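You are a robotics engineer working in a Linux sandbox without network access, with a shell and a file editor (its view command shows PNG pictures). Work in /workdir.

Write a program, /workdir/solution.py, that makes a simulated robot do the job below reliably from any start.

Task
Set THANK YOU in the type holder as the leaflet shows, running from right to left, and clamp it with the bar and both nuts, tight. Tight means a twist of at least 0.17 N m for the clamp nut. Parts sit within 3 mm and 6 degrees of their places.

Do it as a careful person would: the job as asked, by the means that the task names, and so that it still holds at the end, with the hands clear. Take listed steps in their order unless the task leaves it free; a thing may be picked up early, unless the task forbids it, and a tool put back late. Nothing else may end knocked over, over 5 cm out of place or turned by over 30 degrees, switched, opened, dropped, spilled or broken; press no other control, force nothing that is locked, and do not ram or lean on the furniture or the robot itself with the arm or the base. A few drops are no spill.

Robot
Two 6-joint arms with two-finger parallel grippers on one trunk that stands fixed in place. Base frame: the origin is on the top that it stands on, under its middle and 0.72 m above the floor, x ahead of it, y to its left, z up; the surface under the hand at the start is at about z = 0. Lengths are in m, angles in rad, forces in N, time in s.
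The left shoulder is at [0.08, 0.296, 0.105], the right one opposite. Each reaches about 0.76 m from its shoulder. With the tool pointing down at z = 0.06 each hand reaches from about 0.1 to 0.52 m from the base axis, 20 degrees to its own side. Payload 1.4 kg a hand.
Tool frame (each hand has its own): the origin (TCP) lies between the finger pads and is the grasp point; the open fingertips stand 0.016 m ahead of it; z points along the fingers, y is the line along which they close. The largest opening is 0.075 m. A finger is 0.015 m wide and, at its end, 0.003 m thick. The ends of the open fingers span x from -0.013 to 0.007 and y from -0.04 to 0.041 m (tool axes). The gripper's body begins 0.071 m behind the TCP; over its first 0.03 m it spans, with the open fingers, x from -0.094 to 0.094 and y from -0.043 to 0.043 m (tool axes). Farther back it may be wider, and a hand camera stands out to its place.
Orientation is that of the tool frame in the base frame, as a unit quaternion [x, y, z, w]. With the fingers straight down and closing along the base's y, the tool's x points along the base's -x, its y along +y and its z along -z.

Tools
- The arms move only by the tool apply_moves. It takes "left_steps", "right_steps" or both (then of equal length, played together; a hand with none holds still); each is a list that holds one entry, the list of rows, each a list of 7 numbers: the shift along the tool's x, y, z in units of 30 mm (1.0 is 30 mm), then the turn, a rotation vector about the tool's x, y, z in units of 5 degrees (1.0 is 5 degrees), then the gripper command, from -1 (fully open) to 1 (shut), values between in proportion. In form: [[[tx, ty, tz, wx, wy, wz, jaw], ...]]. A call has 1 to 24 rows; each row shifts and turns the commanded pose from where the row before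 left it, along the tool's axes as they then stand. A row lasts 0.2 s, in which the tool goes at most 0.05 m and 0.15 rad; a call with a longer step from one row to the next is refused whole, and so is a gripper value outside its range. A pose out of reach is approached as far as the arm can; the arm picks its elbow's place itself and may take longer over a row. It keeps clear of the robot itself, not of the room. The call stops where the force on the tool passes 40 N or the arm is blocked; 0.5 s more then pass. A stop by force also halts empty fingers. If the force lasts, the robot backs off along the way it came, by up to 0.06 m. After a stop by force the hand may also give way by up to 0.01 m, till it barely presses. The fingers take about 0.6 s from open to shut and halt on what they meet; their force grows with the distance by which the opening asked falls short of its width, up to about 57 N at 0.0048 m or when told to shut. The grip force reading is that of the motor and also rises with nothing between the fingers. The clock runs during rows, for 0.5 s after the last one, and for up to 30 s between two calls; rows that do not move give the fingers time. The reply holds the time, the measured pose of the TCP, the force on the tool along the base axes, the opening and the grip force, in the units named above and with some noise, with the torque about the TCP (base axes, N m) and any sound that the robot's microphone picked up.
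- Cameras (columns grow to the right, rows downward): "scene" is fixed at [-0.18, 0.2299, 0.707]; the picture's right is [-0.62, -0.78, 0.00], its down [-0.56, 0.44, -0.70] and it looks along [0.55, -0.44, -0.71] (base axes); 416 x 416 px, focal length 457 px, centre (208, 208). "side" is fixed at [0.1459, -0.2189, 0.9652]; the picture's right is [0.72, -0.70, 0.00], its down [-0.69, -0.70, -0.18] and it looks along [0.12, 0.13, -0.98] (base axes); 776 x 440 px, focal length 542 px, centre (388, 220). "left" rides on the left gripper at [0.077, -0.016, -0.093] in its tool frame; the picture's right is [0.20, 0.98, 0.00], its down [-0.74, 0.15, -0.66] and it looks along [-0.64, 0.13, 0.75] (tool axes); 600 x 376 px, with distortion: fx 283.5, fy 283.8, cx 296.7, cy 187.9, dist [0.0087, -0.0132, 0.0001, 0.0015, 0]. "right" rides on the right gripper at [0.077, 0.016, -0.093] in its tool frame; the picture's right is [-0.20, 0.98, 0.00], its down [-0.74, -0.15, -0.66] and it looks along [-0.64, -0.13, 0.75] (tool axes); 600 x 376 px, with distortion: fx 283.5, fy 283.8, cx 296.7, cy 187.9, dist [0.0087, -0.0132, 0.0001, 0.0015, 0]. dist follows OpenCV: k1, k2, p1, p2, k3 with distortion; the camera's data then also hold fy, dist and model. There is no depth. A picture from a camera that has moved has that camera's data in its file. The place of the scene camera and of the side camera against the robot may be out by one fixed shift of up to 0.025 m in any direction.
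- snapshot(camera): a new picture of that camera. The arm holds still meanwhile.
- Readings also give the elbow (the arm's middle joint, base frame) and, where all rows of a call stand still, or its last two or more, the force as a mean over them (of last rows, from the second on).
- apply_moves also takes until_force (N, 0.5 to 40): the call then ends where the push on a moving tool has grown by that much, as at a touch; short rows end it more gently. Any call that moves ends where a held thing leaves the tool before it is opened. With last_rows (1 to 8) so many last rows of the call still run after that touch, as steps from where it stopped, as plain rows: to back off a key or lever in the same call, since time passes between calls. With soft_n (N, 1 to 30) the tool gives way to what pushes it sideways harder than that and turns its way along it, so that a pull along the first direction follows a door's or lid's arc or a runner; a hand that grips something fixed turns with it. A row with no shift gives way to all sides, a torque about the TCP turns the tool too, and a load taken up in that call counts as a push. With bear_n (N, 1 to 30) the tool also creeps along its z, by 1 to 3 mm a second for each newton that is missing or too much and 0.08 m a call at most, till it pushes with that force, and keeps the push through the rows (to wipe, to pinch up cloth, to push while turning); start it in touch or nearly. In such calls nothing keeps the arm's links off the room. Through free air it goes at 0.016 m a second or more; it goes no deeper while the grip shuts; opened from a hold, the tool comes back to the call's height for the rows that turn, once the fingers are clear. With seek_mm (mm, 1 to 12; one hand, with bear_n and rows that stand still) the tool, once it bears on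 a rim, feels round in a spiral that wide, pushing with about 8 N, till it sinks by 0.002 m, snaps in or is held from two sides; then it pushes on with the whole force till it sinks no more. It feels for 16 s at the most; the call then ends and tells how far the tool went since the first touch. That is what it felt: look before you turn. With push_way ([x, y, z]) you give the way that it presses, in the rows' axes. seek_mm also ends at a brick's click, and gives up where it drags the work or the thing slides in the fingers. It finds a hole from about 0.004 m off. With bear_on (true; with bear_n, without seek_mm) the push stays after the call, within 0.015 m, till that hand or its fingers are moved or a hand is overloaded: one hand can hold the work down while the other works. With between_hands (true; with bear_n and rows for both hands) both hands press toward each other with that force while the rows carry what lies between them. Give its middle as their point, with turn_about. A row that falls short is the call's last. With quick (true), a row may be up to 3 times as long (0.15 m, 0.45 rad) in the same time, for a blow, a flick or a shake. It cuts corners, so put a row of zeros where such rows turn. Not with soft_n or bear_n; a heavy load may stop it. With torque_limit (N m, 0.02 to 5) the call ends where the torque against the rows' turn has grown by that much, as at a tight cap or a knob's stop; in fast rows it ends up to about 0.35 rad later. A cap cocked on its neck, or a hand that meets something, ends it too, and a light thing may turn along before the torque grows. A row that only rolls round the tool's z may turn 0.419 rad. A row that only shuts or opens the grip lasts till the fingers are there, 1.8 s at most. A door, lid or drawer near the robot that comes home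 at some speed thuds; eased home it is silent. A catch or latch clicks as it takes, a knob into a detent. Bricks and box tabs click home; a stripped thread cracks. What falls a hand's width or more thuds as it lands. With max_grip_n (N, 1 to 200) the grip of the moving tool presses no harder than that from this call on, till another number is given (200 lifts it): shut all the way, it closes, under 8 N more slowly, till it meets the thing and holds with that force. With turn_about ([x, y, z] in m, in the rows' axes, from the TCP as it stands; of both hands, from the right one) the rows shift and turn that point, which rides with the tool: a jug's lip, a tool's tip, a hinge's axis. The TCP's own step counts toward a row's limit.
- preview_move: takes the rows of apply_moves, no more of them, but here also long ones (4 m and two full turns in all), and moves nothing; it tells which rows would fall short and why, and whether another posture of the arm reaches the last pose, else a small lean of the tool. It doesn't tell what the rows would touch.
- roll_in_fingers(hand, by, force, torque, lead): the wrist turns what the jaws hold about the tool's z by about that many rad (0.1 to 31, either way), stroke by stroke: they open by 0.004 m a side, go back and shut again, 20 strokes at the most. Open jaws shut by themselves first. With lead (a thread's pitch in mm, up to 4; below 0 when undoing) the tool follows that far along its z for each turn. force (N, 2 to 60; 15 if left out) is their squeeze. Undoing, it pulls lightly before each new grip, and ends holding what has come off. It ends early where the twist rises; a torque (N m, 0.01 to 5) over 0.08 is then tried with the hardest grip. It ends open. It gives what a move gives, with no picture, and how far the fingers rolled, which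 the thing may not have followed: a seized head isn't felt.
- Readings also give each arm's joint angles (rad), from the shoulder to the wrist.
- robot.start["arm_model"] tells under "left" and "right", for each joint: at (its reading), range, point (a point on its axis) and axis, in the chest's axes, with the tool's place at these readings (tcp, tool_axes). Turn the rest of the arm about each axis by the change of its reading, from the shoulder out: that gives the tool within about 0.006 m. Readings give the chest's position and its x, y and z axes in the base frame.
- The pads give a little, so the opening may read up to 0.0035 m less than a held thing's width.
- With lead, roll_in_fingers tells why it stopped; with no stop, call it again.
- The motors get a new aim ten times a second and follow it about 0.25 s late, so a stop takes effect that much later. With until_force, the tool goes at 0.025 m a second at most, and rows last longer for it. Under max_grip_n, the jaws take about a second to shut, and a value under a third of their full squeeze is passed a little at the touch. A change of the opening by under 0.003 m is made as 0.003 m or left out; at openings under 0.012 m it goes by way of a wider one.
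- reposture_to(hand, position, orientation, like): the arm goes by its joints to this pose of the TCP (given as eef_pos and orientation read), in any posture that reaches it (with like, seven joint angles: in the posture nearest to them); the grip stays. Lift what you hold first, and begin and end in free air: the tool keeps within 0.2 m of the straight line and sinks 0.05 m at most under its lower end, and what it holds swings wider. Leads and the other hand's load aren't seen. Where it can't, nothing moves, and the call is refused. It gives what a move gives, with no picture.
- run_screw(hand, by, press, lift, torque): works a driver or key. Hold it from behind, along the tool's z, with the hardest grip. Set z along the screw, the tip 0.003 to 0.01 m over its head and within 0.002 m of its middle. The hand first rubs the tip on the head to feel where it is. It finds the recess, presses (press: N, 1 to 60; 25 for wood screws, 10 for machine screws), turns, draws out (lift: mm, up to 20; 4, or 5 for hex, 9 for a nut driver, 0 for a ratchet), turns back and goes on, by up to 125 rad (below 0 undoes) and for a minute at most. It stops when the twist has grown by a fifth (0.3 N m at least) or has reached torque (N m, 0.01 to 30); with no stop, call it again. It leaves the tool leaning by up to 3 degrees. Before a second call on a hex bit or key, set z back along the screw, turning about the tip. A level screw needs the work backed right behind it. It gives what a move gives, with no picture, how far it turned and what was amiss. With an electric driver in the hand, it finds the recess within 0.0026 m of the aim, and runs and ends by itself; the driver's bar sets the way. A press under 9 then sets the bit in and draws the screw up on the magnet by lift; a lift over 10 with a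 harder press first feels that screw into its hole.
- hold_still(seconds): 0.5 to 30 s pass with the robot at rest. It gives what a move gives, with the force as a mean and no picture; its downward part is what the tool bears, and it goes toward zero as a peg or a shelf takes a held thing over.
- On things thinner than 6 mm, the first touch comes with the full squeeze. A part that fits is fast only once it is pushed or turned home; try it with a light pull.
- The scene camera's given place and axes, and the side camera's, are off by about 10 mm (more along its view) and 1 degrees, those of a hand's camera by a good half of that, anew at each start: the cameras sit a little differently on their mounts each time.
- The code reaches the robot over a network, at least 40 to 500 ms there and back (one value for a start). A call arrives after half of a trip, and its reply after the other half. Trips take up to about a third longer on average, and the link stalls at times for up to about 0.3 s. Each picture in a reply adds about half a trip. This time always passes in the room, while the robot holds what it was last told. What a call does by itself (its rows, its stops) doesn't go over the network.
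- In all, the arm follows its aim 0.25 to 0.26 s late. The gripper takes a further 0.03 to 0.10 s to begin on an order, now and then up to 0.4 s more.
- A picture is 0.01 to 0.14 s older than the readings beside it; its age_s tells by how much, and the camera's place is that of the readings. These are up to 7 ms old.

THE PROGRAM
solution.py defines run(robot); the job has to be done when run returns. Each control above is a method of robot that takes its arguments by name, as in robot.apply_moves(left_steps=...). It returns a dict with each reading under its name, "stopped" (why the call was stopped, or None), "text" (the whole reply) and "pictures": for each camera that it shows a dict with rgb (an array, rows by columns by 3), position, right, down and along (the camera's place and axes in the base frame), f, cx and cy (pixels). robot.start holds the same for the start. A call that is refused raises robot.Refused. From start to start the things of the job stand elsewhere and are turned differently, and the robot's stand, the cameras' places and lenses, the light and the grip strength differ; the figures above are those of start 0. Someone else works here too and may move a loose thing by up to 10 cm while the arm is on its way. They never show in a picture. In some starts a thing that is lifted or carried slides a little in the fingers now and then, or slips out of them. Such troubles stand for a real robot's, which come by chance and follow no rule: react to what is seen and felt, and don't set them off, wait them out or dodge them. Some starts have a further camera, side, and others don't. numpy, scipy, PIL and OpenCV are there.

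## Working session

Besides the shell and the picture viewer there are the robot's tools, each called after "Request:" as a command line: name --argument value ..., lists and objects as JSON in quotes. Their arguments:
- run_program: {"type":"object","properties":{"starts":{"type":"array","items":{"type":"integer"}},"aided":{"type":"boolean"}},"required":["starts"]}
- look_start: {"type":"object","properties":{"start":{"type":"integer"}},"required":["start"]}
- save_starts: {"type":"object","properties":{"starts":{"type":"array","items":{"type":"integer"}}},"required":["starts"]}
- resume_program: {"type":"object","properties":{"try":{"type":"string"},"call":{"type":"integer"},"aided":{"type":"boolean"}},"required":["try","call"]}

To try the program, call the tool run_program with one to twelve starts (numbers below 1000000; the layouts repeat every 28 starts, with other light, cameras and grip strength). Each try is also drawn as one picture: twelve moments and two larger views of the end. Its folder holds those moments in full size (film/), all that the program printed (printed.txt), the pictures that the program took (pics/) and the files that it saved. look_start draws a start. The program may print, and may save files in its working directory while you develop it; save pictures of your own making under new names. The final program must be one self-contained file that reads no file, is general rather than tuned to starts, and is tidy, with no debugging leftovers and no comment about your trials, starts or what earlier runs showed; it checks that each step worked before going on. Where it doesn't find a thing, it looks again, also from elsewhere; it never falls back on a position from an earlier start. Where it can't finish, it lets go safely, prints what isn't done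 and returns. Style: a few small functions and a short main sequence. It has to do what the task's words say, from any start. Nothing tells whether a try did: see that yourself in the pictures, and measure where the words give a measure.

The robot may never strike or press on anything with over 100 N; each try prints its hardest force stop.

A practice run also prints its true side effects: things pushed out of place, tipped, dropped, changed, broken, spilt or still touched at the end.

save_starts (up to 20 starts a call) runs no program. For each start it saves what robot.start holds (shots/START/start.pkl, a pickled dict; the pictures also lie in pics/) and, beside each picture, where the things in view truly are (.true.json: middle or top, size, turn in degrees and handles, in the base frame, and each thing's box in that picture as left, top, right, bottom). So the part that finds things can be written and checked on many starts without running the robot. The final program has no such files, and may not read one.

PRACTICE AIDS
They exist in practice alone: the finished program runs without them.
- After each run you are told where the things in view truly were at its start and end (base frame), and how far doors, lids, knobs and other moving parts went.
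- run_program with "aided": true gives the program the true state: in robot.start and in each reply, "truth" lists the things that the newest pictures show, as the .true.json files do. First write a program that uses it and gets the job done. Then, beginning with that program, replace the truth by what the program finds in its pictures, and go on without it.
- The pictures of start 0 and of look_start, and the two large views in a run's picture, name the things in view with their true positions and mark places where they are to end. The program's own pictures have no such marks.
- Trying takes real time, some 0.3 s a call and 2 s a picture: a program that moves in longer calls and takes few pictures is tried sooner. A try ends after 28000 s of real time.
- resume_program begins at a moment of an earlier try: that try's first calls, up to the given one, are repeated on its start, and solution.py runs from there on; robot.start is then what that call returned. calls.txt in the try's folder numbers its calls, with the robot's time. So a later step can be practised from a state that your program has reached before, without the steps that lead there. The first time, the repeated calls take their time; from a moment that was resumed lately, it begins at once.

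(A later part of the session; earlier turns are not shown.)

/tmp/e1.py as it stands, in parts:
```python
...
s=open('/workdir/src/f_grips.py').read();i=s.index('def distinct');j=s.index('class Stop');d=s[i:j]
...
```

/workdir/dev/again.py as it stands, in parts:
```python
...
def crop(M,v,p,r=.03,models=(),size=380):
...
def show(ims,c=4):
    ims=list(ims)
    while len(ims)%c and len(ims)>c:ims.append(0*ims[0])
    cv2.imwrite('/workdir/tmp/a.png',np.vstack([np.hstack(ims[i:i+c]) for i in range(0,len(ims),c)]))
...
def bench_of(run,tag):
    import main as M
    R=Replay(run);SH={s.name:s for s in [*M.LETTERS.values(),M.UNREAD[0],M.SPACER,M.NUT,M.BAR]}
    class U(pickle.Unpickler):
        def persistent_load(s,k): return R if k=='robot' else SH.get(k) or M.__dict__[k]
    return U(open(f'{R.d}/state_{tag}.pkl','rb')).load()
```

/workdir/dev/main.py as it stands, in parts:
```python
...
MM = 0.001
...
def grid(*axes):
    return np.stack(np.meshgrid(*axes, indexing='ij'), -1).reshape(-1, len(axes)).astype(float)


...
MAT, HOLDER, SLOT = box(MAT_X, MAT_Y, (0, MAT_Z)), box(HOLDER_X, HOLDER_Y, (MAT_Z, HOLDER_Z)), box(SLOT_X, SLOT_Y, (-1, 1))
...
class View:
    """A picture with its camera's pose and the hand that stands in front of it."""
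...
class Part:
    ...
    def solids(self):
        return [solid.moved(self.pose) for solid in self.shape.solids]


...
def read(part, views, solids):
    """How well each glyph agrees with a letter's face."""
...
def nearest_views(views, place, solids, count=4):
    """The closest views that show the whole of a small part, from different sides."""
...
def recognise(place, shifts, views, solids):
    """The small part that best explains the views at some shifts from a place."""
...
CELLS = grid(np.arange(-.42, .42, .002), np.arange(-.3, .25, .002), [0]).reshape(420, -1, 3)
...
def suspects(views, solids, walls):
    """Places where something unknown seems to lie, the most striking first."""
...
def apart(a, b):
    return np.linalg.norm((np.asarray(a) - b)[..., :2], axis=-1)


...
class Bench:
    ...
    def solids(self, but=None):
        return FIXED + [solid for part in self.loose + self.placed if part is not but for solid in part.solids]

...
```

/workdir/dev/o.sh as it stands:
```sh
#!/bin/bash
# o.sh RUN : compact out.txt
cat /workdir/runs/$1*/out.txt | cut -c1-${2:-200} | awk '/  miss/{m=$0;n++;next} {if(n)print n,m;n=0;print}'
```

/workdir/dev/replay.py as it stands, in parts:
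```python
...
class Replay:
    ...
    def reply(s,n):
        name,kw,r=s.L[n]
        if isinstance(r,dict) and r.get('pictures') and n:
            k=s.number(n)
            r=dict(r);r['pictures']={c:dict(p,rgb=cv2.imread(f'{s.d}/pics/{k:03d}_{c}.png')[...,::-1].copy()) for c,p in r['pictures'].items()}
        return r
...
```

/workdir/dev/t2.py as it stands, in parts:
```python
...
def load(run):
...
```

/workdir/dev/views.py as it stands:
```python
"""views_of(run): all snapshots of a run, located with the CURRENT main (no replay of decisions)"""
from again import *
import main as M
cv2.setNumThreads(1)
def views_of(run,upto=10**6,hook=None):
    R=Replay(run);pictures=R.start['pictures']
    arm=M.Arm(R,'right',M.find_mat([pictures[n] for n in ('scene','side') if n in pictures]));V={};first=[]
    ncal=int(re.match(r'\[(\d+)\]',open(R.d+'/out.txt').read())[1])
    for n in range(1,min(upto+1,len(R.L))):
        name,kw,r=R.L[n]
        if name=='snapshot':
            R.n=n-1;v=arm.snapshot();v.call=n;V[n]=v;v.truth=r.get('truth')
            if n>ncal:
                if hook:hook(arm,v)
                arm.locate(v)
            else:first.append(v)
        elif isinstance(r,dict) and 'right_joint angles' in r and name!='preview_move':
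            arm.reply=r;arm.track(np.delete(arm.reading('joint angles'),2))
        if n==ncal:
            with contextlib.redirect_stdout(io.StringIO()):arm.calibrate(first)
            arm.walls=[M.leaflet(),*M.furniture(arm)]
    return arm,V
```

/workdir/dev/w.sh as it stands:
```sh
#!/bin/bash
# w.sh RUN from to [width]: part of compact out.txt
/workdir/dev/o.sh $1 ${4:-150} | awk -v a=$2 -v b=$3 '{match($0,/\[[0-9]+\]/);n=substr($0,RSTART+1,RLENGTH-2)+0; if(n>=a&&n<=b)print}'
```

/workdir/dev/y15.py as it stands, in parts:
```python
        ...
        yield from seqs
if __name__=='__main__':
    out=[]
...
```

```bash
cd /workdir/dev; cat z1.py; OMP_NUM_THREADS=1 python3 z1.py 036_start105 778 798; OMP_NUM_THREADS=1 python3 z1.py 036_start105 821 836; grep -h -A4 set_down ../runs/03[246]_*/out.txt | grep -v miss | head -0
```

```text
from views import *
np.set_printoptions(suppress=True,linewidth=200,precision=1)
run,a,b=sys.argv[1],int(sys.argv[2]),int(sys.argv[3])
arm,V=views_of(run,a)
R=Replay(run)
for n in range(a+1,b+1):
    name,kw,r=R.L[n]
    if isinstance(r,dict) and 'right_joint angles' in r and name!='preview_move':
        arm.reply=r;arm.track(np.delete(arm.reading('joint angles'),2))
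        print(n,name,arm.tool[:3,3]*1000,arm.tool[:3,2]*57.3,arm.tool[:3,0].round(2)*10,arm.width*1000,arm.reading('ft_force'),[k for k in r if 'sound' in k or 'thud' in k],r['stopped'])
780 apply_moves [ -2.2 114.9  52.6] [ -0.3   5.3 -57.1] [  0.  -10.   -0.9] 9.1 [7.1 7.7 4.9] [] None
781 apply_moves [ -1.7 115.   52.6] [ -0.2   5.5 -57. ] [  0. -10.  -1.] 9.1 [6.5 7.  5.4] [] None
782 apply_moves [ -1.8 114.6  52.5] [ -0.2   5.7 -57. ] [  0. -10.  -1.] 9.1 [6.7 8.1 4.9] [] None
783 apply_moves [ -1.7 114.7  51.7] [ -0.1   5.6 -57. ] [  0. -10.  -1.] 9.1 [-4.2 -1.1  6.4] [] None
784 apply_moves [ -1.6 115.4  51.5] [ -0.1   5.6 -57. ] [  0. -10.  -1.] 9.1 [-3.7 -0.9  8.8] [] None
785 apply_moves [ -1.3 115.4  51.5] [ -0.    5.6 -57. ] [  0. -10.  -1.] 9.1 [-2.2  1.7  8.9] [] None
786 apply_moves [ -1.3 115.4  51.5] [ -0.    5.6 -57. ] [  0. -10.  -1.] 9.1 [-3.3 -0.8  8.8] [] None
787 apply_moves [ -1.1 114.1  50.8] [  0.1   5.4 -57. ] [  0.  -10.   -0.9] 9.1 [ 3.6  5.1 15.3] [] None
788 apply_moves [ -1.1 114.3  51. ] [  0.1   5.5 -57. ] [  0. -10.  -1.] 9.1 [-1.4  1.1 12.5] [] None
789 apply_moves [ -1.1 114.2  50.6] [  0.1   5.6 -57. ] [  0. -10.  -1.] 9.1 [ 4.   5.9 14.2] [] None
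790 apply_moves [ -0.7 114.2  50.6] [  0.2   5.5 -57. ] [  0. -10.  -1.] 9.1 [-2.7  0.7 11. ] [] None
791 apply_moves [ -0.7 114.2  50.6] [  0.2   5.5 -57. ] [  0. -10.  -1.] 9.1 [-4.4 -0.5 10.6] [] None
792 apply_moves [ -1.1 114.1  50.5] [  0.1   6.  -57. ] [ 0.  -9.9 -1. ] 9.1 [ 2.9  4.6 15.6] [] None
793 reposture_to [ -1.2 114.5  52.3] [  0.1   6.3 -57. ] [ 0.  -9.9 -1.1] 9.1 [1.8 0.9 2.9] [] None
794 apply_moves [ -1.2 114.5  52.3] [  0.1   6.3 -57. ] [ 0.  -9.9 -1.1] 17.1 [2.6 3.1 1.7] [] None
795 reposture_to [ -1.2 114.7  52.6] [  0.1   6.3 -57. ] [ 0.  -9.9 -1.1] 17.1 [ 0.8 -0.4  1. ] [] None
796 apply_moves [ -1.  117.5  69.2] [  0.1   5.8 -57. ] [ 0.1 -9.9 -1. ] 17.1 [-9.2 -7.2 -3.1] [] None
798 apply_moves [ 32.2 116.2  61.3] [ -7.9  14.4 -54.9] [ 4.7 -8.3 -2.9] 17.1 [0.3 1.  3. ] [] None
823 apply_moves [-124.   117.5   46.3] [ 25.7  15.  -49. ] [7.4 4.3 5.2] 9.4 [-0.7  0.3  4.2] [] None
824 apply_moves [-124.2  117.8   46.3] [ 25.6  15.1 -49. ] [7.4 4.3 5.2] 9.4 [-0.3 -2.4  5.2] [] None
825 apply_moves [-124.9  119.6   43.8] [ 25.6  15.4 -48.9] [7.4 4.3 5.2] 9.4 [ 0.8 -3.6  5.5] [] None
826 apply_moves [-125.6  119.2   42.1] [ 25.6  15.2 -48.9] [7.4 4.3 5.2] 9.4 [-0.3 -4.6  3.7] [] None
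827 apply_moves [-125.6  119.3   41.4] [ 25.7  15.2 -48.9] [7.4 4.3 5.2] 9.4 [ 0.2 -3.2  5.3] [] None
828 apply_moves [-125.4  118.8   39.9] [ 25.7  15.  -48.9] [7.4 4.3 5.2] 9.4 [ 0.6 -0.7  5.2] [] None
829 apply_moves [-124.8  118.9   35.6] [ 25.9  14.8 -48.9] [7.4 4.3 5.2] 9.4 [-1.7 -1.1  7.1] [] None
830 reposture_to [-124.2  119.3   36.8] [ 26.2  15.  -48.7] [7.4 4.2 5.3] 9.4 [-1.1  0.9  1.2] [] None
831 apply_moves [-123.   119.9   38.4] [ 26.7  15.3 -48.3] [7.3 4.2 5.4] 17.4 [ 0.9 -0.7  1. ] [] None
832 reposture_to [-122.9  119.9   38.6] [ 26.8  15.3 -48.3] [7.3 4.2 5.4] 17.4 [-0.2  0.8  0.7] [] None
833 apply_moves [-124.8  120.4   59. ] [ 25.9  14.4 -49. ] [7.4 4.3 5.2] 17.4 [-1.   1.1 -3.9] [] None
835 apply_moves [-133.7  119.3   72.7] [ 18.1  14.5 -52.4] [ 7.7 -6.3  0.9] 17.4 [-0.5  1.7  2.3] [] None
```

```bash
cd /workdir/dev; for d in ../runs/03[246]_*; do awk -v d=${d##*/} '/\] plan /{p=$0} /set_down/{s=$0;f=1;next} f&&/examine True|inspect bar/{print d; print "  " substr(p,1,130); print "  " s; print "  " $0; f=0}' $d/out.txt; done | cut -c1-150 | grep -v '^03' | awk 'NR%3==1{a=$0} NR%3==2{b=$0} NR%3==0{sub(/.*tool z/,"",a); sub(/.*set_down [0-9]+/,"",b); sub(/.*examine True/,"",$0); gsub(/ +/," ",a); gsub(/ +/," ",b); gsub(/ +/," ",$0); sub(/^ \[[^]]*\]/,"",a); print a " |" b " |" $0}'
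```

```text
 [-6.89 2.5 28.74] |.46951769960344525 [190. 20. 8.] [0. 0. 1.] [ 0.23 -0.02 -0.97] | H H [192.33 20.53 19.08] 0 154 0.75 3
 [-11.45 2.5 27.71] |.8452042189875884 [171.12 -1.95 9.12] [-0.11 0.19 0.97] [-0.36 0.57 -0.74] | spacer spacer [170.57 -2.02 18.01] 0 94 0.82 3
 [-5.65 2.5 28.43] |.24110320970181795 [ 0. 80. 8.] [0. 0. 1.] [-0.1 0.07 -0.99] | A A [-0. 80.87 19.03] 0 148 0.76 3
 [-1.1 2.5 28.5] |.07079313984251662 [ 0. 80. 8.] [0. 0. 1.] [-0.02 0.03 -1. ] | N N [ 1.16 77.99 18.88] 0 131 0.7 3
 [-11.33 2.5 28.42] |.0186476874283967 [ 0. 80. 8.] [0. 0. 1.] [ 0.51 0.02 -0.86] | spacer spacer [-1.42 78.98 17.92] 0 86 0.74 3
 [-6.89 2.5 28.74] |.2458329824480025 [ 0. 90. 8.] [0. 0. 1.] [ 0.1 0.07 -0.99] | N N [ 2.95 89.28 19.04] 0 117 0.65 3
 [-6.89 2.5 28.74] |.28694334106580616 [ 0. 90. 8.] [0. 0. 1.] [ 0.14 -0.01 -0.99] | N N [ 3.77 91.52 19.06] 0 123 0.66 3
 [ 0. 9.88 22.46] |.057524792648561 [ 0. 90. 8.] [0. 0. 1.] [-0.01 0.43 -0.9 ] | spacer spacer [-1.05 92.9 17.88] 1 67 0.66 3
 [ 0. 8.62 16.2 ] |.27477044649762 [ 0. 120. 18.] [0. 0. 1.] [ 0.28 0.38 -0.88] | [681] inspect bar [ 1.19 5.96 0.23 0.95 0.01 -2.12] 272 0.67
 [-1.73 -1. 19. ] |.11187022398555627 [ 0. 90. 8.] [0. 0. 1.] [ 0.05 -0.03 -1. ] | nut nut [-0.51 89.3 11.69] 0 66 0.74 3
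 [-9.3 2.5 29.39] |.3967815513141595 [ 0. 90. 8.] [0. 0. 1.] [-0.02 0.2 -0.98] | T T [ 2.53 85.55 19.08] 0 116 0.72 3
 [-9.28 2.5 28.96] |.26984377820559136 [ 0. 90. 8.] [0. 0. 1.] [ 0.13 0.02 -0.99] | T T [-0.96 89.49 18.96] 0 131 0.75 3
 [-5.65 2.5 28.43] |.2821004300400771 [ 0. 90. 8.] [0. 0. 1.] [ 0.14 -0.02 -0.99] | A A [ 1.25 91.51 18.97] 0 151 0.75 3
 [-11.33 2.5 28.42] |.6934685008517585 [-1.95 88.88 9.12] [0.19 0.11 0.97] [ 0.51 0.3 -0.8 ] | spacer spacer [-4.11 89.07 17.94] 0 86 0.74 3
 [-11.33 2.5 28.42] |.5139631503910191 [170. 0. 8.] [0. 0. 1.] [ 0. 0.76 -0.65] | spacer spacer [172. -1.55 18.01] 0 104 0.83 3
 [-11.33 2.5 28.42] |.5364971423724305 [170. 0. 8.] [0. 0. 1.] [-0.01 0.77 -0.64] | spacer spacer [170.13 -2.21 18.01] 0 103 0.84 3
 [-11.33 2.5 28.42] |.4588824769288817 [ 0. 90. 8.] [0. 0. 1.] [-0. 0.73 -0.68] | spacer spacer [-0.72 91.6 18.16] 0 87 0.75 3
 [-11.33 2.5 28.42] |.462774001647835 [ 0. 90. 8.] [0. 0. 1.] [-0.01 0.73 -0.68] | spacer spacer [-0.69 89.96 18.07] 0 84 0.75 3
 [-11.33 2.5 28.42] |.5223924001951115 [170. 0. 8.] [0. 0. 1.] [ 0.01 0.76 -0.65] | spacer spacer [172.5 -0.28 18.03] 0 98 0.81 3
 [ 1.39 2.5 29.24] |.4728919740820322 [ 0. 90. 8.] [0. 0. 1.] [ 0.1 0.22 -0.97] | O O [-0.68 92. 18.97] 1 142 0.72 3
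 [-3.71 2.5 27.71] |.058564620834162 [ 0. 90. 8.] [0. 0. 1.] [ 0.44 -0. -0.9 ] | spacer spacer [-2. 89.81 18.05] 0 84 0.73 3
 [ 40. -11. 17.26] |.649531731725948 [ -0. 118.45 21.11] [0. 0.26 0.97] [-0.04 0.28 -0.96] | [1540] inspect bar [-5.03 5.5 0.3 0.72 0. 0.82] 334 0.77
 [-6.89 2.5 28.74] |.41738416580346727 [170. 0. 8.] [0. 0. 1.] [ 0.21 -0.01 -0.98] | H H [170.55 0.48 19.19] 0 143 0.72 3
 [16.4 2.5 16.8] |.340579992881963 [160.82 5.3 15.2 ] [ 0.87 -0.5 0. ] [-0. 0.02 -1. ] | unread letter unread letter [168.37 0.3 14.45] 90 53 0.66 3
 [13.69 2.5 24.3 ] |.827725677184834 [170. -2.38 9.62] [0. 0.22 0.97] [-0.03 0.66 -0.75] | unread letter Y [169.05 -3.06 19.01] 0 119 0.71 3
 [16.4 2.5 16.8] |.191292837119217 [161.34 5. 13. ] [ 0.87 -0.5 0. ] [ 0.01 0. -1. ] | spacer spacer [171.17 -0.57 12.93] 90 74 0.74 3
 [14.79 2.5 24.3 ] |.050478579964728 [-168.05 -1.12 9.12] [-0.19 0.11 0.97] [-0.6 0.33 -0.73] | spacer spacer [-167.72 -0.99 18.05] 1 84 0.73 3
 [-9.28 2.5 28.96] | [170. 130. 8.] [0. 0. 1.] [ 0.41 -0. -0.91] | T T [172.3 128.48 19.03] 0 134 0.75 3
 [-15.36 2.5 14.12] | [-201.34 55. 13. ] [-0.87 -0.5 0. ] [-0.36 -0.21 -0.91] | spacer spacer [-208.67 50.83 12.95] 90 62 0.66 3
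 [-14.11 2.5 25.35] | [168.05 1.12 9.12] [ 0.19 -0.11 0.97] [ 0.57 -0.33 -0.75] | spacer spacer [167.47 1.04 18.07] 0 84 0.72 3
 [ 0. 3.33 27.88] | [-170. 0. 8.] [0. 0. 1.] [ 0.12 -0.07 -0.99] | spacer spacer [-171.89 -0.55 18.1 ] 0 73 0.71 3
 [16.33 2.5 20.25] | [130. 110. 13.] [-1. 0. 0.] [ 0.11 0. -0.99] | spacer spacer [121.74 110.38 12.92] 90 68 0.73 3
 [14.79 2.5 24.3 ] | [170. 17.75 9.12] [0. 0.22 0.97] [ 0. 0.72 -0.69] | spacer spacer [171.89 18.16 17.96] 0 91 0.77 3
 [-14.29 -2.76 10. ] | [165. 8.66 13. ] [ 0.5 -0.87 0. ] [ 0.39 0.22 -0.89] | spacer spacer [172.23 1.72 12.97] 90 90 0.79 3
 [-14.11 2.5 25.35] | [-121.95 88.88 9.12] [0.19 0.11 0.97] [ 0.57 0.34 -0.75] | spacer spacer [-121.42 89.85 18.07] 0 95 0.78 3
 [-0. -7.19 14.71] | [ 0. 87.43 15.84] [0. 0.64 0.77] [ 0. 0.18 -0.98] | nut nut [-2.07 82.5 11.71] 0 72 0.77 3
 [-4.81 2.5 28.91] | [170. 0. 8.] [0. 0. 1.] [-0.29 0.17 -0.94] | spacer spacer [171.32 0.92 18.05] 0 90 0.79 3
 [-0. -3.31 23.04] | [170. 0. 8.] [0. 0. 1.] [ 0.24 0.14 -0.96] | T T [168.15 -1.68 18.95] 0 121 0.74 3
 [-13.32 2.5 24.83] | [171.12 -1.95 9.12] [-0.11 0.19 0.97] [-0.29 0.49 -0.82] | spacer spacer [171.5 -1.65 17.94] 0 91 0.8 3
 [ 2.04 -3.54 19.82] | [ 1.18 90.68 12.17] [-0.3 -0.17 0.94] [ 0.21 0.02 -0.98] | nut nut [ 0.78 93.51 11.79] 0 77 0.81 3
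 [ 3.59 2.5 27.04] | [170. 0. 8.] [0. 0. 1.] [ 0.18 -0.1 -0.98] | spacer spacer [169.97 -0.15 17.97] 0 91 0.78 3
 [-11.45 2.5 27.71] | [-172.25 0. 9.12] [ 0.22 -0. 0.97] [ 0.3 -0.01 -0.95] | spacer spacer [-172.68 0.72 18.08] 0 67 0.67 3
 [-0. -4.88 22.46] | [170. 10. 8.] [0. 0. 1.] [-0. 0.41 -0.91] | spacer spacer [170.11 9.69 17.97] 0 94 0.79 3
 [ 1.1 2.5 26.8] | [170. 0. 8.] [0. 0. 1.] [ 0. 0.01 -1. ] | spacer spacer [169.87 -0.28 18.1 ] 0 87 0.78 3
 [-0. -2.1 20.28] | [ 0. 90. 8.] [0. 0. 1.] [-0. 0.34 -0.94] | nut nut [-2.18 89.24 11.83] 0 65 0.73 3
 [-0. -2.1 20.28] | [ 1.18 89.32 12.17] [-0.3 0.17 0.94] [ 0.01 -0.01 -1. ] | nut nut [ 0.77 88.92 11.75] 0 67 0.75 3
 [13.99 2.08 11.5 ] | [-160.82 85.3 15.2 ] [-0.87 -0.5 0. ] [-0.01 0.02 -1. ] | unread letter unread letter [-171.16 80.39 15.38] 90 64 0.65 3
 [12.43 2.5 25.72] | [-167.62 80. 9.62] [-0.22 0. 0.97] [-0.48 0. -0.88] | unread letter H [-167.62 83.5 18.98] 0 144 0.72 3
 [ 1.1 2.5 26.8] | [170. 20. 8.] [0. 0. 1.] [-0. 0. -1.] | spacer spacer [169.5 20.76 17.93] 0 90 0.76 3
 [ 0. 13.92 19.53] | [180. 30. 8.] [0. 0. 1.] [-0. 0.74 -0.67] | T T [180.38 31.14 19.08] 0 118 0.74 3
 [ -0. -11.99 6.92] | [160.82 5.3 19.5 ] [ 0.87 -0.5 0. ] [-0.03 0.02 -1. ] | unread letter unread letter [170.02 1.1 19.13] 89 70 0.71 3
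 [-0. -9.95 18.21] | [168.81 -2.07 10.59] [0.11 0.19 0.97] [ 0.34 0.59 -0.73] | unread letter Y [167.62 -2. 18.96] 0 139 0.79 3
 [-16.4 2.5 16.8] | [171.19 -2.07 9.78] [-0.11 0.19 0.97] [-0.38 0.71 -0.6 ] | unread letter unread letter [166.61 -7.55 18.61] 112 86 0.77 3
 [-16.4 2.5 20.5] | [-238.66 -35. 13. ] [ 0.87 -0.5 0. ] [-0. 0. -1.] | spacer spacer [-230.29 -39.57 12.93] 90 75 0.72 3
 [-12.43 2.5 27.42] | [171. 18.26 9. ] [-0.1 0.17 0.98] [-0.25 0.43 -0.87] | spacer spacer [174.67 18.78 18.01] 0 81 0.76 3
 [ 0. 7.71 25.19] | [ 0. 114.55 14.26] [0. 0.54 0.84] [-0. 0.12 -0.99] | None spacer [-2.48 90.53 19.24] 90 63 0.72 3
 [ -0. -10.79 16.76] | [-124.72 117.28 14.26] [0.47 0.27 0.84] [ 0.44 0.25 -0.86] | spacer spacer [-129.73 117.21 18.66] 114 37 0.56 3
 [ 0. 14.32 18.08] | [129.14 120. 22.25] [-0.91 0. -0.41] [ 0.33 0.01 -0.94] | None spacer [137.45 123.38 19.33] 90 72 0.71 3
 [ 1.67 -9.38 10. ] | [-130. 120. 19.5] [ 1. -0. 0.] [-0. 0.13 -0.99] | None spacer [-137.4 121.62 18.09] 0 71 0.69 3
 [-15.99 -0.61 20.5 ] | [-170. 30. 13.] [-0. -1. 0.] [ 0. -0.01 -1. ] | spacer spacer [-171.03 21.63 12.89] 90 68 0.66 3
 [-12.43 2.5 27.42] | [-165. 28.66 13. ] [-0.5 -0.87 0. ] [ 0.03 -0.02 -1. ] | spacer spacer [-169.92 20.84 12.82] 90 55 0.63 3
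 [-12.43 2.5 27.42] | [-2. 90. 9.] [ 0.2 -0. 0.98] [ 0.51 -0. -0.86] | spacer spacer [-2.82 89.89 18.01] 1 66 0.66 3
 [-0. -4.08 20.82] | [ 0. 90. 8.] [0. 0. 1.] [-0. 0.17 -0.99] | nut nut [-0.14 90.98 11.82] 1 80 0.81 3
 [-0. -5.71 16.19] | [ 0. 87.43 15.84] [0. 0.64 0.77] [ 0. 0.01 -1. ] | nut nut [-1.59 84.48 11.85] 0 72 0.77 3
 [ 0. 13.92 19.53] | [177.17 25.09 14.15] [0.27 0.46 0.84] [ 0.14 0.24 -0.96] | T T [173.59 21.64 19.04] 0 111 0.74 3
 [-6.89 2.5 28.74] | [180. 30. 8.] [0. 0. 1.] [-0.2 0.12 -0.97] | H H [178.33 29.42 19.05] 0 147 0.75 3
 [13.32 2.5 26.53] | [161.34 5. 13. ] [ 0.87 -0.5 0. ] [-0. 0. -1.] | spacer spacer [170.05 1.05 12.7 ] 90 77 0.81 3
 [14.79 2.5 24.3 ] | [171. -1.74 9. ] [-0.1 0.17 0.98] [-0.38 0.65 -0.66] | spacer spacer [172.3 -0.81 17.88] 0 82 0.75 3
 [ -0. -11.82 8.58] | [167.17 -4.91 14.15] [0.27 0.46 0.84] [ 0.37 0.64 -0.67] | unread letter Y [167.79 -3.4 18.94] 0 128 0.75 3
 [-0. -2.1 20.28] | [ 0. 90. 8.] [0. 0. 1.] [ 0. 0.35 -0.94] | nut nut [-0.04 90.84 11.67] 0 73 0.78 3
 [-0. -3.92 19.53] | [-120. 134.55 14.26] [0. 0.54 0.84] [-0. 0.27 -0.96] | spacer spacer [-121.73 135.85 18.18] 0 89 0.75 3
 [40. 9. 17.13] | [ 0. 120. 18.] [0. 0. 1.] [ 0.03 0.4 -0.92] | [657] inspect bar [ 0.6 0.83 -7.92 -4.95 -0.01 0.17] 73 0.45
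 [ 0.54 -2.03 20.28] | [-1.18 90.68 12.17] [ 0.3 -0.17 0.94] [ 0.03 0.08 -1. ] | nut nut [-3.42 91.33 11.75] 0 70 0.76 3
 [-0. 0. 28.] | [-170. 0. 8.] [0. 0. 1.] [-0. 0. -1.] | O O [-170.02 -1.24 19.05] 0 129 0.7 3
 [-0. -7.19 14.71] | [ 0. 87.43 15.84] [0. 0.64 0.77] [-0. 0.19 -0.98] | nut nut [ 0.38 83.9 11.72] 0 65 0.74 3
 [-15.23 2.5 17.75] | [164.7 9.18 14.6 ] [ 0.5 -0.87 0. ] [ 0.05 -0.09 -0.99] | unread letter unread letter [168.2 0.27 14.23] 89 62 0.67 3
 [-13.32 2.5 26.53] | [171.54 -2.67 9.92] [-0.15 0.25 0.96] [-0.26 0.44 -0.86] | unread letter T [171.95 -2.43 18.85] 0 104 0.71 3
 [-0. 1.67 27.88] | [170. 0. 8.] [0. 0. 1.] [ 0.07 0.12 -0.99] | spacer spacer [170.32 -0.15 17.85] 0 95 0.79 3
```

```bash
cd /workdir/dev; cat views.py; ./w.sh 036_start95 600 780 | grep -v -E 'miss|step' | cut -c1-200; grep -h 'bars' ../runs/03[246]_*/out.txt | sed 's/array//g; s/  */ /g' | cut -c1-130
```

```text
"""views_of(run): all snapshots of a run, located with the CURRENT main (no replay of decisions)"""
from again import *
import main as M
cv2.setNumThreads(1)
def views_of(run,upto=10**6,hook=None):
    R=Replay(run);pictures=R.start['pictures']
    arm=M.Arm(R,'right',M.find_mat([pictures[n] for n in ('scene','side') if n in pictures]));V={};first=[]
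    ncal=int(re.match(r'\[(\d+)\]',open(R.d+'/out.txt').read())[1])
    for n in range(1,min(upto+1,len(R.L))):
        name,kw,r=R.L[n]
        if name=='snapshot':
            R.n=n-1;v=arm.snapshot();v.call=n;V[n]=v;v.truth=r.get('truth')
            if n>ncal:
                if hook:hook(arm,v)
                arm.locate(v)
            else:first.append(v)
        elif isinstance(r,dict) and 'right_joint angles' in r and name!='preview_move':
            arm.reply=r;arm.track(np.delete(arm.reading('joint angles'),2))
        if n==ncal:
            with contextlib.redirect_stdout(io.StringIO()):arm.calibrate(first)
            arm.walls=[M.leaflet(),*M.furniture(arm)]
    return arm,V
[603] sight spacer [-0.34  0.17 -1.03  0.06 -0.16  0.73] 35 0.8 0.76
[603] CHECKPOINT 11 call 603 t 967.8
[616] inspect bar [-0.24  0.43 -0.14 -0.01  0.01  0.08] 447 0.78
[616] plan bar 2 6.6 way 0 2 1.4 tool z [ 0.07  0.   -1.  ] [40.    9.   17.13]
[619] sight bar [-0.03 -0.67 -0.09 -0.1  -0.15 -0.28] 84 0.79 0.62
[622] sight bar [-0.5   0.49  0.02 -0.04 -0.01  0.25] 96 0.82 0.69
[631] grasp 0 18.4 5.5
[632] hold bar [-0.27  0.04  6.21 -1.61 -1.17  0.34] -23 -1 0.35 0.0055 MOVED
[632] lay_bar: the bar is askew in the hand
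[635] set_down 0 [  0. 120.  18.] [0. 0. 1.] [ 0.03  0.4  -0.92]
[636] hold bar [ 0.1   0.03  0.03  0.63  0.19 -0.04] -4 -2 0.32 0.0055 
[657] inspect bar [ 0.6   0.83 -7.92 -4.95 -0.01  0.17] 73 0.45
[722] bars [(array([ 5.76, 43.62, 17.7 ]), 131), (array([ -1.24, 112.89,  24.17]), 446), (array([131.31,  45.42,   2.83]), 28)]
[722] examine True nut nut [-181.61  137.06   11.8 ] 0 43 0.82 2
[722] examine True nut nut [125.83 187.16   3.82] 0 72 0.86 3
[735] inspect bar [-0.01  0.05 -0.05  0.51  0.02 -0.03] 325 0.79
[735] plan bar 0 0.4 way 0 2 0.4 tool z [ 0.    0.01 -1.  ] [20.  -0.  21.6]
[739] sight bar [ 0.05  0.14 -0.05  0.07  0.01  0.01] 81 0.75 0.64
[741] sight bar [ 0.01 -0.14 -0.06  0.18  0.1   0.06] 68 0.7 0.64
[746] grasp 0 6.0 5.5
[747] hold bar [ 0.25  0.11  0.01  0.14 -0.33  0.07] 57 57 0.83 0.0055 
[751] hold bar [-0.01 -0.05  0.01 -0.03 -0.07 -0.  ] 59 61 0.85 0.0055 
[759] hold bar [-0.02 -0.05 -0.    0.25  0.03 -0.06] 60 60 0.86 0.0055 
[759] peck [ 0.02 -0.53 -8.79 -1.24  0.05  0.1 ]
[776] inspect bar [ 0.72 -0.4   0.08  0.97  0.1   0.08] 309 0.72
[776] CHECKPOINT 12 call 776 t 1264.2
[71] bars [(([ 0.06, 119.69, 24.41]), 660), (([-119.9 , 49.23, 15.24]), -157), (([ 0.58, 42.44, 17.46]), 120)]
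[237] bars [(([-2.5 , 39.4 , 16.36]), 150), (([ 0.1 , 119.85, 24.19]), 502), (([-119.61, 44.01, 19.64]), -28)]
[65] bars [(([ 44.56, 157.92, 17.97]), 525), (([142.16, 165.73, 9.26]), -28), (([-69.69, 118.55, 14.9 ]), -106)]
[65] bars [(([ 29.2 , 165.52, 18.22]), 339), (([-81.79, 169.76, 21.45]), -45), (([143.63, 133.83, 15.44]), -113)]
[65] bars [(([ 15.79, 176.74, 11.34]), 541), (([139.55, 170.27, 20.78]), 8), (([-107.42, 174.71, 3.13]), 52)]
[769] bars [(([ 15.54, 177.12, 11.13]), 440), (([-4.44, 46.59, 21.4 ]), 155), (([135.57, 169.62, 19.93]), 16)]
[1046] bars [(([ 15.7 , 177.17, 11.01]), 399), (([ 0.81, 39.19, 16.49]), 186), (([135.76, 172.97, 11.93]), 11)]
[1125] bars [(([ 15.66, 177.2 , 11. ]), 417), (([ 2.77, 44.1 , 17.7 ]), 114), (([158.12, 172.27, 11.22]), -13)]
[1215] bars [(([ 15.49, 177.26, 10.77]), 432), (([ 1.5 , 42.1 , 17.26]), 147), (([155.83, 172.51, 9.9 ]), -46)]
[1304] bars [(([ 15.62, 177.2 , 11.05]), 383), (([ 5.6 , 44.92, 20.06]), 127), (([135.15, 173.73, 18.65]), -14)]
[1384] bars [(([ 15.59, 177.22, 11.22]), 416), (([ 6.28, 43.01, 17.59]), 137), (([156.53, 172.36, 10.63]), -13)]
[67] bars [(([ 0.14, 119.78, 24.21]), 486), (([-118.89, 126.36, 10.22]), -55), (([ 3.31, 48.01, 22.86]), 96)]
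[65] bars [(([ -0.01, 119.77, 24.34]), 572), (([-93.83, 101.57, 10.81]), -103), (([-355. , -97.73, 15.15]), -117)]
[65] bars [(([ 13.06, 134.53, 24.78]), 286), (([-95.38, 96.47, 8.81]), -143), (([124.99, 178.94, 9.42]), -17)]
[186] bars [(([ 14.21, 132.83, 27.51]), 101), (([ 1.53, 45.34, 18.94]), 48), (([ -8.5 , -288.34, 5.66]), -49)]
[255] bars [(([ 13.28, 136.61, 22.37]), 333), (([ 5.79, 42.69, 17.03]), 97), (([-116.44, 34.56, 14.97]), -45)]
[323] bars [(([ 13.95, 135.35, 24.03]), 219), (([-1.79, 40.49, 17.6 ]), 110), (([-369.23, -88.6 , 2.11]), -126)]
[392] bars [(([ 13.28, 136.58, 22.31]), 224), (([ 0.5 , 43.2 , 17.36]), 96), (([-110.63, 34.25, 14.73]), -59)]
[461] bars [(([ 13.31, 136.61, 22.34]), 350), (([-1.95, 39.34, 16.29]), 114), (([ -18.37, -293.21, 15.14]), -33)]
[65] bars [(([ 9.15, 171.48, 13.86]), 358), (([-125.39, 173.34, 20.65]), -53), (([-351.59, -188.07, 8.88]), -82)]
[69] bars [(([ 0.06, 119.66, 24.31]), 513), (([-59.85, 42.22, 17.21]), 97), (([-119.95, 130.28, 13.3 ]), -114)]
[64] bars [(([ -8.91, 127.93, 14.13]), 710), (([85.74, 64.44, 4.41]), 9), (([-145.75, 58.46, 11.69]), -148)]
[63] bars [(([ 0.01, 119.69, 24.44]), 603), (([ 8.24, 45.37, 7.4 ]), 54), (([-110.22, 31.17, 8.92]), -67)]
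[416] bars [(([ 0.08, 119.59, 24.52]), 416), (([-403.2 , -107.8 , 6.19]), -132), (([ 7.56, 44.94, 18.43]), 180)]
[67] bars [(([ 0.17, 119.69, 24.42]), 443), (([-108.86, 124.48, 11.55]), -38), (([-120.8 , 102.42, 17.15]), -148)]
[65] bars [(([ 0.12, 119.75, 24.4 ]), 668), (([-120.1 , 111.48, 16.14]), -85), (([142.79, 121.73, 3.34]), 77)]
[336] bars [(([ -0.03, 120. , 24.03]), 567), (([-125.36, 105.34, 21.58]), -105), (([ 5.19, 48.3 , 2.86]), 136)]
[66] bars [(([ 0.06, 119.68, 24.45]), 624), (([-121.84, 24.27, 18.13]), -128), (([-262.55, -255.82, 10.15]), -51)]
[72] bars [(([ 46.24, 162.84, 14.05]), 670), (([-72.71, 170.46, 15.94]), -6), (([-104.82, 39.24, 17.32]), -146)]
[249] bars [(([ 46.16, 162.83, 14.29]), 615), (([ 0.65, 44.55, 18.13]), 196), (([-408.96, -26.7 , -0.01]), -105)]
[65] bars [(([ 0.16, 119.78, 24.4 ]), 603), (([-130.76, 47.19, 19.79]), -157), (([-378.68, -109.13, 24.01]), -106)]
[64] bars [(([ -0.01, 119.7 , 24.45]), 526), (([-3.08, 46.75, 21.37]), 94), (([-124.41, 105.16, 8.4 ]), -107)]
[614] bars [(([-0.48, 42.6 , 17.39]), 133), (([ 0.06, 119.71, 24.39]), 413), (([-114.52, 42.49, 17.34]), 1)]
[680] bars [(([ -1.15, 125.97, 17.73]), 82), (([ 3.8 , 38.6 , 16.54]), 247), (([-371.12, -75.23, 8.62]), -59)]
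[747] bars [(([ 4.59, 127.77, 10.46]), 110), (([ 0.14, 42.6 , 17.3 ]), 190), (([-414.37, -146.39, 20.3 ]), -28)]
[68] bars [(([ 46.1 , 162.76, 14.06]), 503), (([-136.31, -263.32, 15.32]), -90), (([-408.11, 21.96, 22.11]), -50)]
[369] bars [(([ 46.04, 162.92, 14.11]), 426), (([ 5.19, 44.62, 18.14]), 142), (([-87.76, 166.34, 8.22]), -51)]
[68] bars [(([ -0.08, 119.67, 24.37]), 617), (([-369.02, -157.4 , -3.37]), -78), (([-349.18, -140.97, 22.47]), -82)]
[67] bars [(([ 60.75, 134.75, 23.84]), 514), (([-48.26, 104.18, 29.16]), -112), (([19.31, 45.92, 11.62]), -3)]
[66] bars [(([ 17.61, 160.71, 18.13]), 490), (([-104.42, 175.65, -0.82]), 11), (([-345.91, -126.81, 21.74]), -45)]
[510] bars [(([ 17.54, 161.24, 18.13]), 570), (([ 5.58, 39.71, 16.67]), 170), (([-93.31, 174.72, -3.87]), -77)]
[722] bars [(([ 5.76, 43.62, 17.7 ]), 131), (([ -1.24, 112.89, 24.17]), 446), (([131.31, 45.42, 2.83]), 28)]
[66] bars [(([-12.67, 104.29, 21. ]), 705), (([-128.72, 139.82, 19.85]), 139), (([ -77.6 , -237.49, 14.06]), -135)]
[593] bars [(([-0.14, 46.64, 21.67]), 132), (([-12.51, 104.38, 20.84]), 571), (([ -75.24, -236.25, 12.73]), -96)]
[68] bars [(([ -6.88, 109.84, 16.21]), 413), (([-113.31, 29.66, 9.79]), -80), (([ 0.4 , 41.45, 18.14]), 174)]
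```

```bash
cd /workdir/dev; cat replay.py; ls -la ../tmp | head -40; ./w.sh 036_start97 896 1242 | grep -v -E 'miss|step' | cut -c1-200;  ./w.sh 036_start97 60 70 | cut -c1-200
```

```text
import pickle,cv2,numpy as np,sys,glob,os
sys.path.insert(0,'/workdir/dev')
def load(run):
    d=run if os.path.isdir(run) else sorted(glob.glob(f'/workdir/runs/{run}*'),key=len)[0]
    L=[]
    with open(d+'/log.pkl','rb') as f:
        while True:
            try:L.append(pickle.load(f))
            except EOFError:break
    return d,L
class Refused(Exception):pass
class End(BaseException):pass
class Replay:
    Refused=Refused
    def __init__(s,run):
        s.d,s.L=load(run);s.start=s.L[0][2];s.n=0
    def number(s,n):
        if not hasattr(s,'_no') or callable(s._no):
            ks=sorted({int(os.path.basename(f).split('_')[0]) for f in glob.glob(s.d+'/pics/*.png')})
            s._no=dict(zip([i for i,e in enumerate(s.L) if isinstance(e[2],dict) and e[2].get('pictures')],ks))
        return s._no[n]
    def reply(s,n):
        name,kw,r=s.L[n]
        if isinstance(r,dict) and r.get('pictures') and n:
            k=s.number(n)
            r=dict(r);r['pictures']={c:dict(p,rgb=cv2.imread(f'{s.d}/pics/{k:03d}_{c}.png')[...,::-1].copy()) for c,p in r['pictures'].items()}
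        return r
    def __getattr__(s,name):
        def call(**kw):
            s.n+=1
            if s.n>=len(s.L):raise End()
            if s.L[s.n][0]!=name: print('DIVERGED at',s.n,name,s.L[s.n][0]);raise End()
            r=s.reply(s.n)
            if isinstance(r,str):raise Refused(r)
            return r
        return call
def draw(view,models,scale=1,im=None,col=(0,0,255),solids=()):
    if im is None: im=cv2.resize(view.rgb[...,::-1].copy(),None,fx=scale,fy=scale,interpolation=cv2.INTER_CUBIC)
    for P in models:
        if P.ndim==3:P=P[:,0]
        P=P[view.sees(P,solids)]
        for u in (view.project(P)+.5)*scale-.5: cv2.circle(im,tuple((u*16).astype(int)),10,col,-1,cv2.LINE_AA,4)
    return im
np.set_printoptions(suppress=True,linewidth=200,precision=2)
total 24016
drwxr-xr-x 7 agent agent    4096 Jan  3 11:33 .
drwxr-xr-x 9 agent agent    4096 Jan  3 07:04 ..
-rw-r--r-- 1 agent agent   11164 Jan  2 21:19 008_start2.pkl
-rw-r--r-- 1 agent agent    9724 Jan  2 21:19 008_start24.pkl
-rw-r--r-- 1 agent agent   10204 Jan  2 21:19 008_start7.pkl
-rw-r--r-- 1 agent agent 1610038 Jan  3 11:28 a.png
-rw-r--r-- 1 agent agent     728 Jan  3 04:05 a.txt
-rw-r--r-- 1 agent agent  746653 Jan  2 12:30 b.png
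-rw-r--r-- 1 agent agent    1334 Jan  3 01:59 b.txt
-rw-r--r-- 1 agent agent  144860 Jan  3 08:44 cal_032_start34.pkl
-rw-r--r-- 1 agent agent  112319 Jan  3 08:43 cal_032_start47.pkl
-rw-r--r-- 1 agent agent  143536 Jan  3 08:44 cal_032_start48.pkl
-rw-r--r-- 1 agent agent  297603 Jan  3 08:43 cal_032_start54.pkl
-rw-r--r-- 1 agent agent  141547 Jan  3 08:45 cal_032_start58.pkl
-rw-r--r-- 1 agent agent   95707 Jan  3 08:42 cal_032_start61.pkl
-rw-r--r-- 1 agent agent   32648 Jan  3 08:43 cal_032_start64.pkl
-rw-r--r-- 1 agent agent 9984626 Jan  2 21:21 glyphs.pkl
-rw-r--r-- 1 agent agent     474 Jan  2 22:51 grip.pkl
-rw-r--r-- 1 agent agent   11667 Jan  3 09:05 hold_032_start34.pkl
-rw-r--r-- 1 agent agent   10831 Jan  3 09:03 hold_032_start47.pkl
-rw-r--r-- 1 agent agent   12751 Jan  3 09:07 hold_032_start48.pkl
-rw-r--r-- 1 agent agent   19428 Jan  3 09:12 hold_032_start54.pkl
-rw-r--r-- 1 agent agent   12603 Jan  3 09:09 hold_032_start58.pkl
-rw-r--r-- 1 agent agent     877 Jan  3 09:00 hold_032_start61.pkl
-rw-r--r-- 1 agent agent    1597 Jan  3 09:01 hold_032_start64.pkl
-rw-r--r-- 1 agent agent 1639078 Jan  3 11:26 keep.pkl
-rw-r--r-- 1 agent agent 1830741 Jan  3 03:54 m.png
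-rw-r--r-- 1 agent agent  506545 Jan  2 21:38 m0.png
-rw-r--r-- 1 agent agent 5211598 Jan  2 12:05 m1.png
-rw-r--r-- 1 agent agent  521875 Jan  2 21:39 m5.png
-rw-r--r-- 1 agent agent  509585 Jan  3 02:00 ma.png
-rw-r--r-- 1 agent agent  383714 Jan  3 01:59 mb.png
-rw-r--r-- 1 agent agent    2430 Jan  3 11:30 o1
-rw-r--r-- 1 agent agent    2430 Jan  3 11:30 o2
-rw-r--r-- 1 agent agent      44 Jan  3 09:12 o3
-rw-r--r-- 1 agent agent   29774 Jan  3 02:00 parts_a.pkl
-rw-r--r-- 1 agent agent   30093 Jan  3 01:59 parts_b.pkl
-rw-r--r-- 1 agent agent   19357 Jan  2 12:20 poses0.pkl
-rw-r--r-- 1 agent agent   19501 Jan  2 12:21 poses1.pkl
[896] CHECKPOINT 13 call 896 t 1617.5
[963] examine False spacer spacer [-267.2   185.73   10.29] 171 5 0.38 4
[1242] Stopped, as the nut is not found. Not done: the left nut.
[66] bars [(array([-12.67, 104.29,  21.  ]), 705), (array([-128.72,  139.82,   19.85]), 139), (array([ -77.6 , -237.49,   14.06]), -135)]
[66] examine True None H [-169.99   17.5    19.26] 0 156 0.75 4
[66] examine True None K [-219.94   17.61   19.3 ] 0 151 0.75 4
[66] examine True None N [166.88  64.51  19.14] 0 169 0.76 4
[66] examine True None O [-146.26  -53.76   19.18] 0 170 0.77 4
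[66] examine True None A [177.44 -17.34  19.12] 1 176 0.78 4
[66] examine True None U [-165.11   70.86   19.06] 0 163 0.73 4
[66] examine True None T [220.96  36.71  18.93] 0 141 0.77 4
[66] examine True None Y [226.24 -66.28  18.93] 0 107 0.76 3
[66] examine True None nut [168.87 174.88   9.96] 33 53 0.72 4
[66] examine True None spacer [-215.4   -89.62    9.96] 0 106 0.81 4
[66] examine True None spacer [-219.87   77.47   18.16] 0 96 0.75 4
[66] examine True None spacer [276.43  43.33  10.08] 1 72 0.75 4
[66] CHECKPOINT 0 call 66 t 99.8
```

```bash
cd /workdir/dev; cat > cache.py <<'E'
"""cached(run) -> (arm, Lazy {call: view}); python3 cache.py RUN... builds the caches"""
from views import *
import pickle,os
def build(run):
    arm,V=views_of(run)
    pickle.dump((arm.walls,{n:(v.pose,getattr(v,'support',0),v.joints,v.lag,v.width,v.mount) for n,v in V.items()}),open(f'/workdir/tmp/views_{run}.pkl','wb'))
class Lazy:
    def __init__(s,run):
        s.R=Replay(run);s.walls,s.D=pickle.load(open(f'/workdir/tmp/views_{run}.pkl','rb'));s.out=open(s.R.d+'/out.txt').read()
    def __getitem__(s,n):
        v=M.View(s.R.reply(n)['pictures']['right']);v.call=n
        v.pose,v.support,v.joints,v.lag,v.width,v.mount=s.D[n];return v
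    def before(s,n,count): return [s[k] for k in sorted(k for k in s.D if k<=n)[-count:]]
    def calls(s,word): return sorted({int(n) for n in re.findall(r'\[(\d+)\] '+word,s.out)})
if __name__=='__main__':
    for r in sys.argv[1:]: build(r)
E
export OMP_NUM_THREADS=1; time (timeout 550 python3 cache.py 036_start97 036_start105 036_start111 036_start84 032_start64 034_start83 034_start72 & timeout 550 python3 cache.py 036_start95 036_start99 036_start115 032_start61 032_start47 034_start87 035_start60 035_start71; wait); ls ../tmp/views_*
```

```text
../tmp/views_032_start47.pkl
../tmp/views_032_start61.pkl
../tmp/views_032_start64.pkl
../tmp/views_034_start72.pkl
../tmp/views_034_start83.pkl
../tmp/views_034_start87.pkl
../tmp/views_035_start60.pkl
../tmp/views_035_start71.pkl
../tmp/views_036_start105.pkl
../tmp/views_036_start111.pkl
../tmp/views_036_start115.pkl
../tmp/views_036_start84.pkl
../tmp/views_036_start95.pkl
../tmp/views_036_start97.pkl
../tmp/views_036_start99.pkl
real	3m4.666s
user	5m20.238s
sys	0m9.275s
```

```bash
cd /workdir/dev; cat > q1.py <<'E'
from cache import *
from main import *
L=Lazy('036_start97');b=bench_of('036_start97',0);at=np.array([-.151,.173,.011]);print(b.arm.walls[0].corners[[0,3]])
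ims=[]
for n in (66,593,963):
    views=L.before(n,22)
    pl=suspects(views,b.solids(),b.arm.walls);k=apart(pl,at).argmin();print(n,len(pl),k,pl[k]*1000,suspects.values[apart(CELLS,at)<.01].max())
    vs=nearest_views(views,at,b.solids())
    part=recognise(at,grid(*[np.arange(-9,10,1.8)*MM]*2,[0]),vs,b.solids()+[MAT]);print(part.shape.name,part.middle*1000,part.score,part.support)
    ims+=[crop(M,v,at,.04,[part]) for v in vs]
show(ims)
E
OMP_NUM_THREADS=1 python3 q1.py
```

```text
[[-0.28  0.21  0.  ]
 [ 0.15  0.21  0.  ]]
66 114 0 [-146.    176.      8.38] 0.5552846949131517
spacer [-149.34  171.     13.69] 16.949858852133527 0.42463124592099294
593 83 0 [-146.    176.      8.38] 0.5540354419977709
spacer [-151.34  174.47   14.81] 25.327320200874787 0.49262728392382477
963 73 0 [-146.    176.      8.38] 0.6063728228226032
nut [-151.33  174.24   12.  ] 16.98253116650754 0.4668254739187774
```

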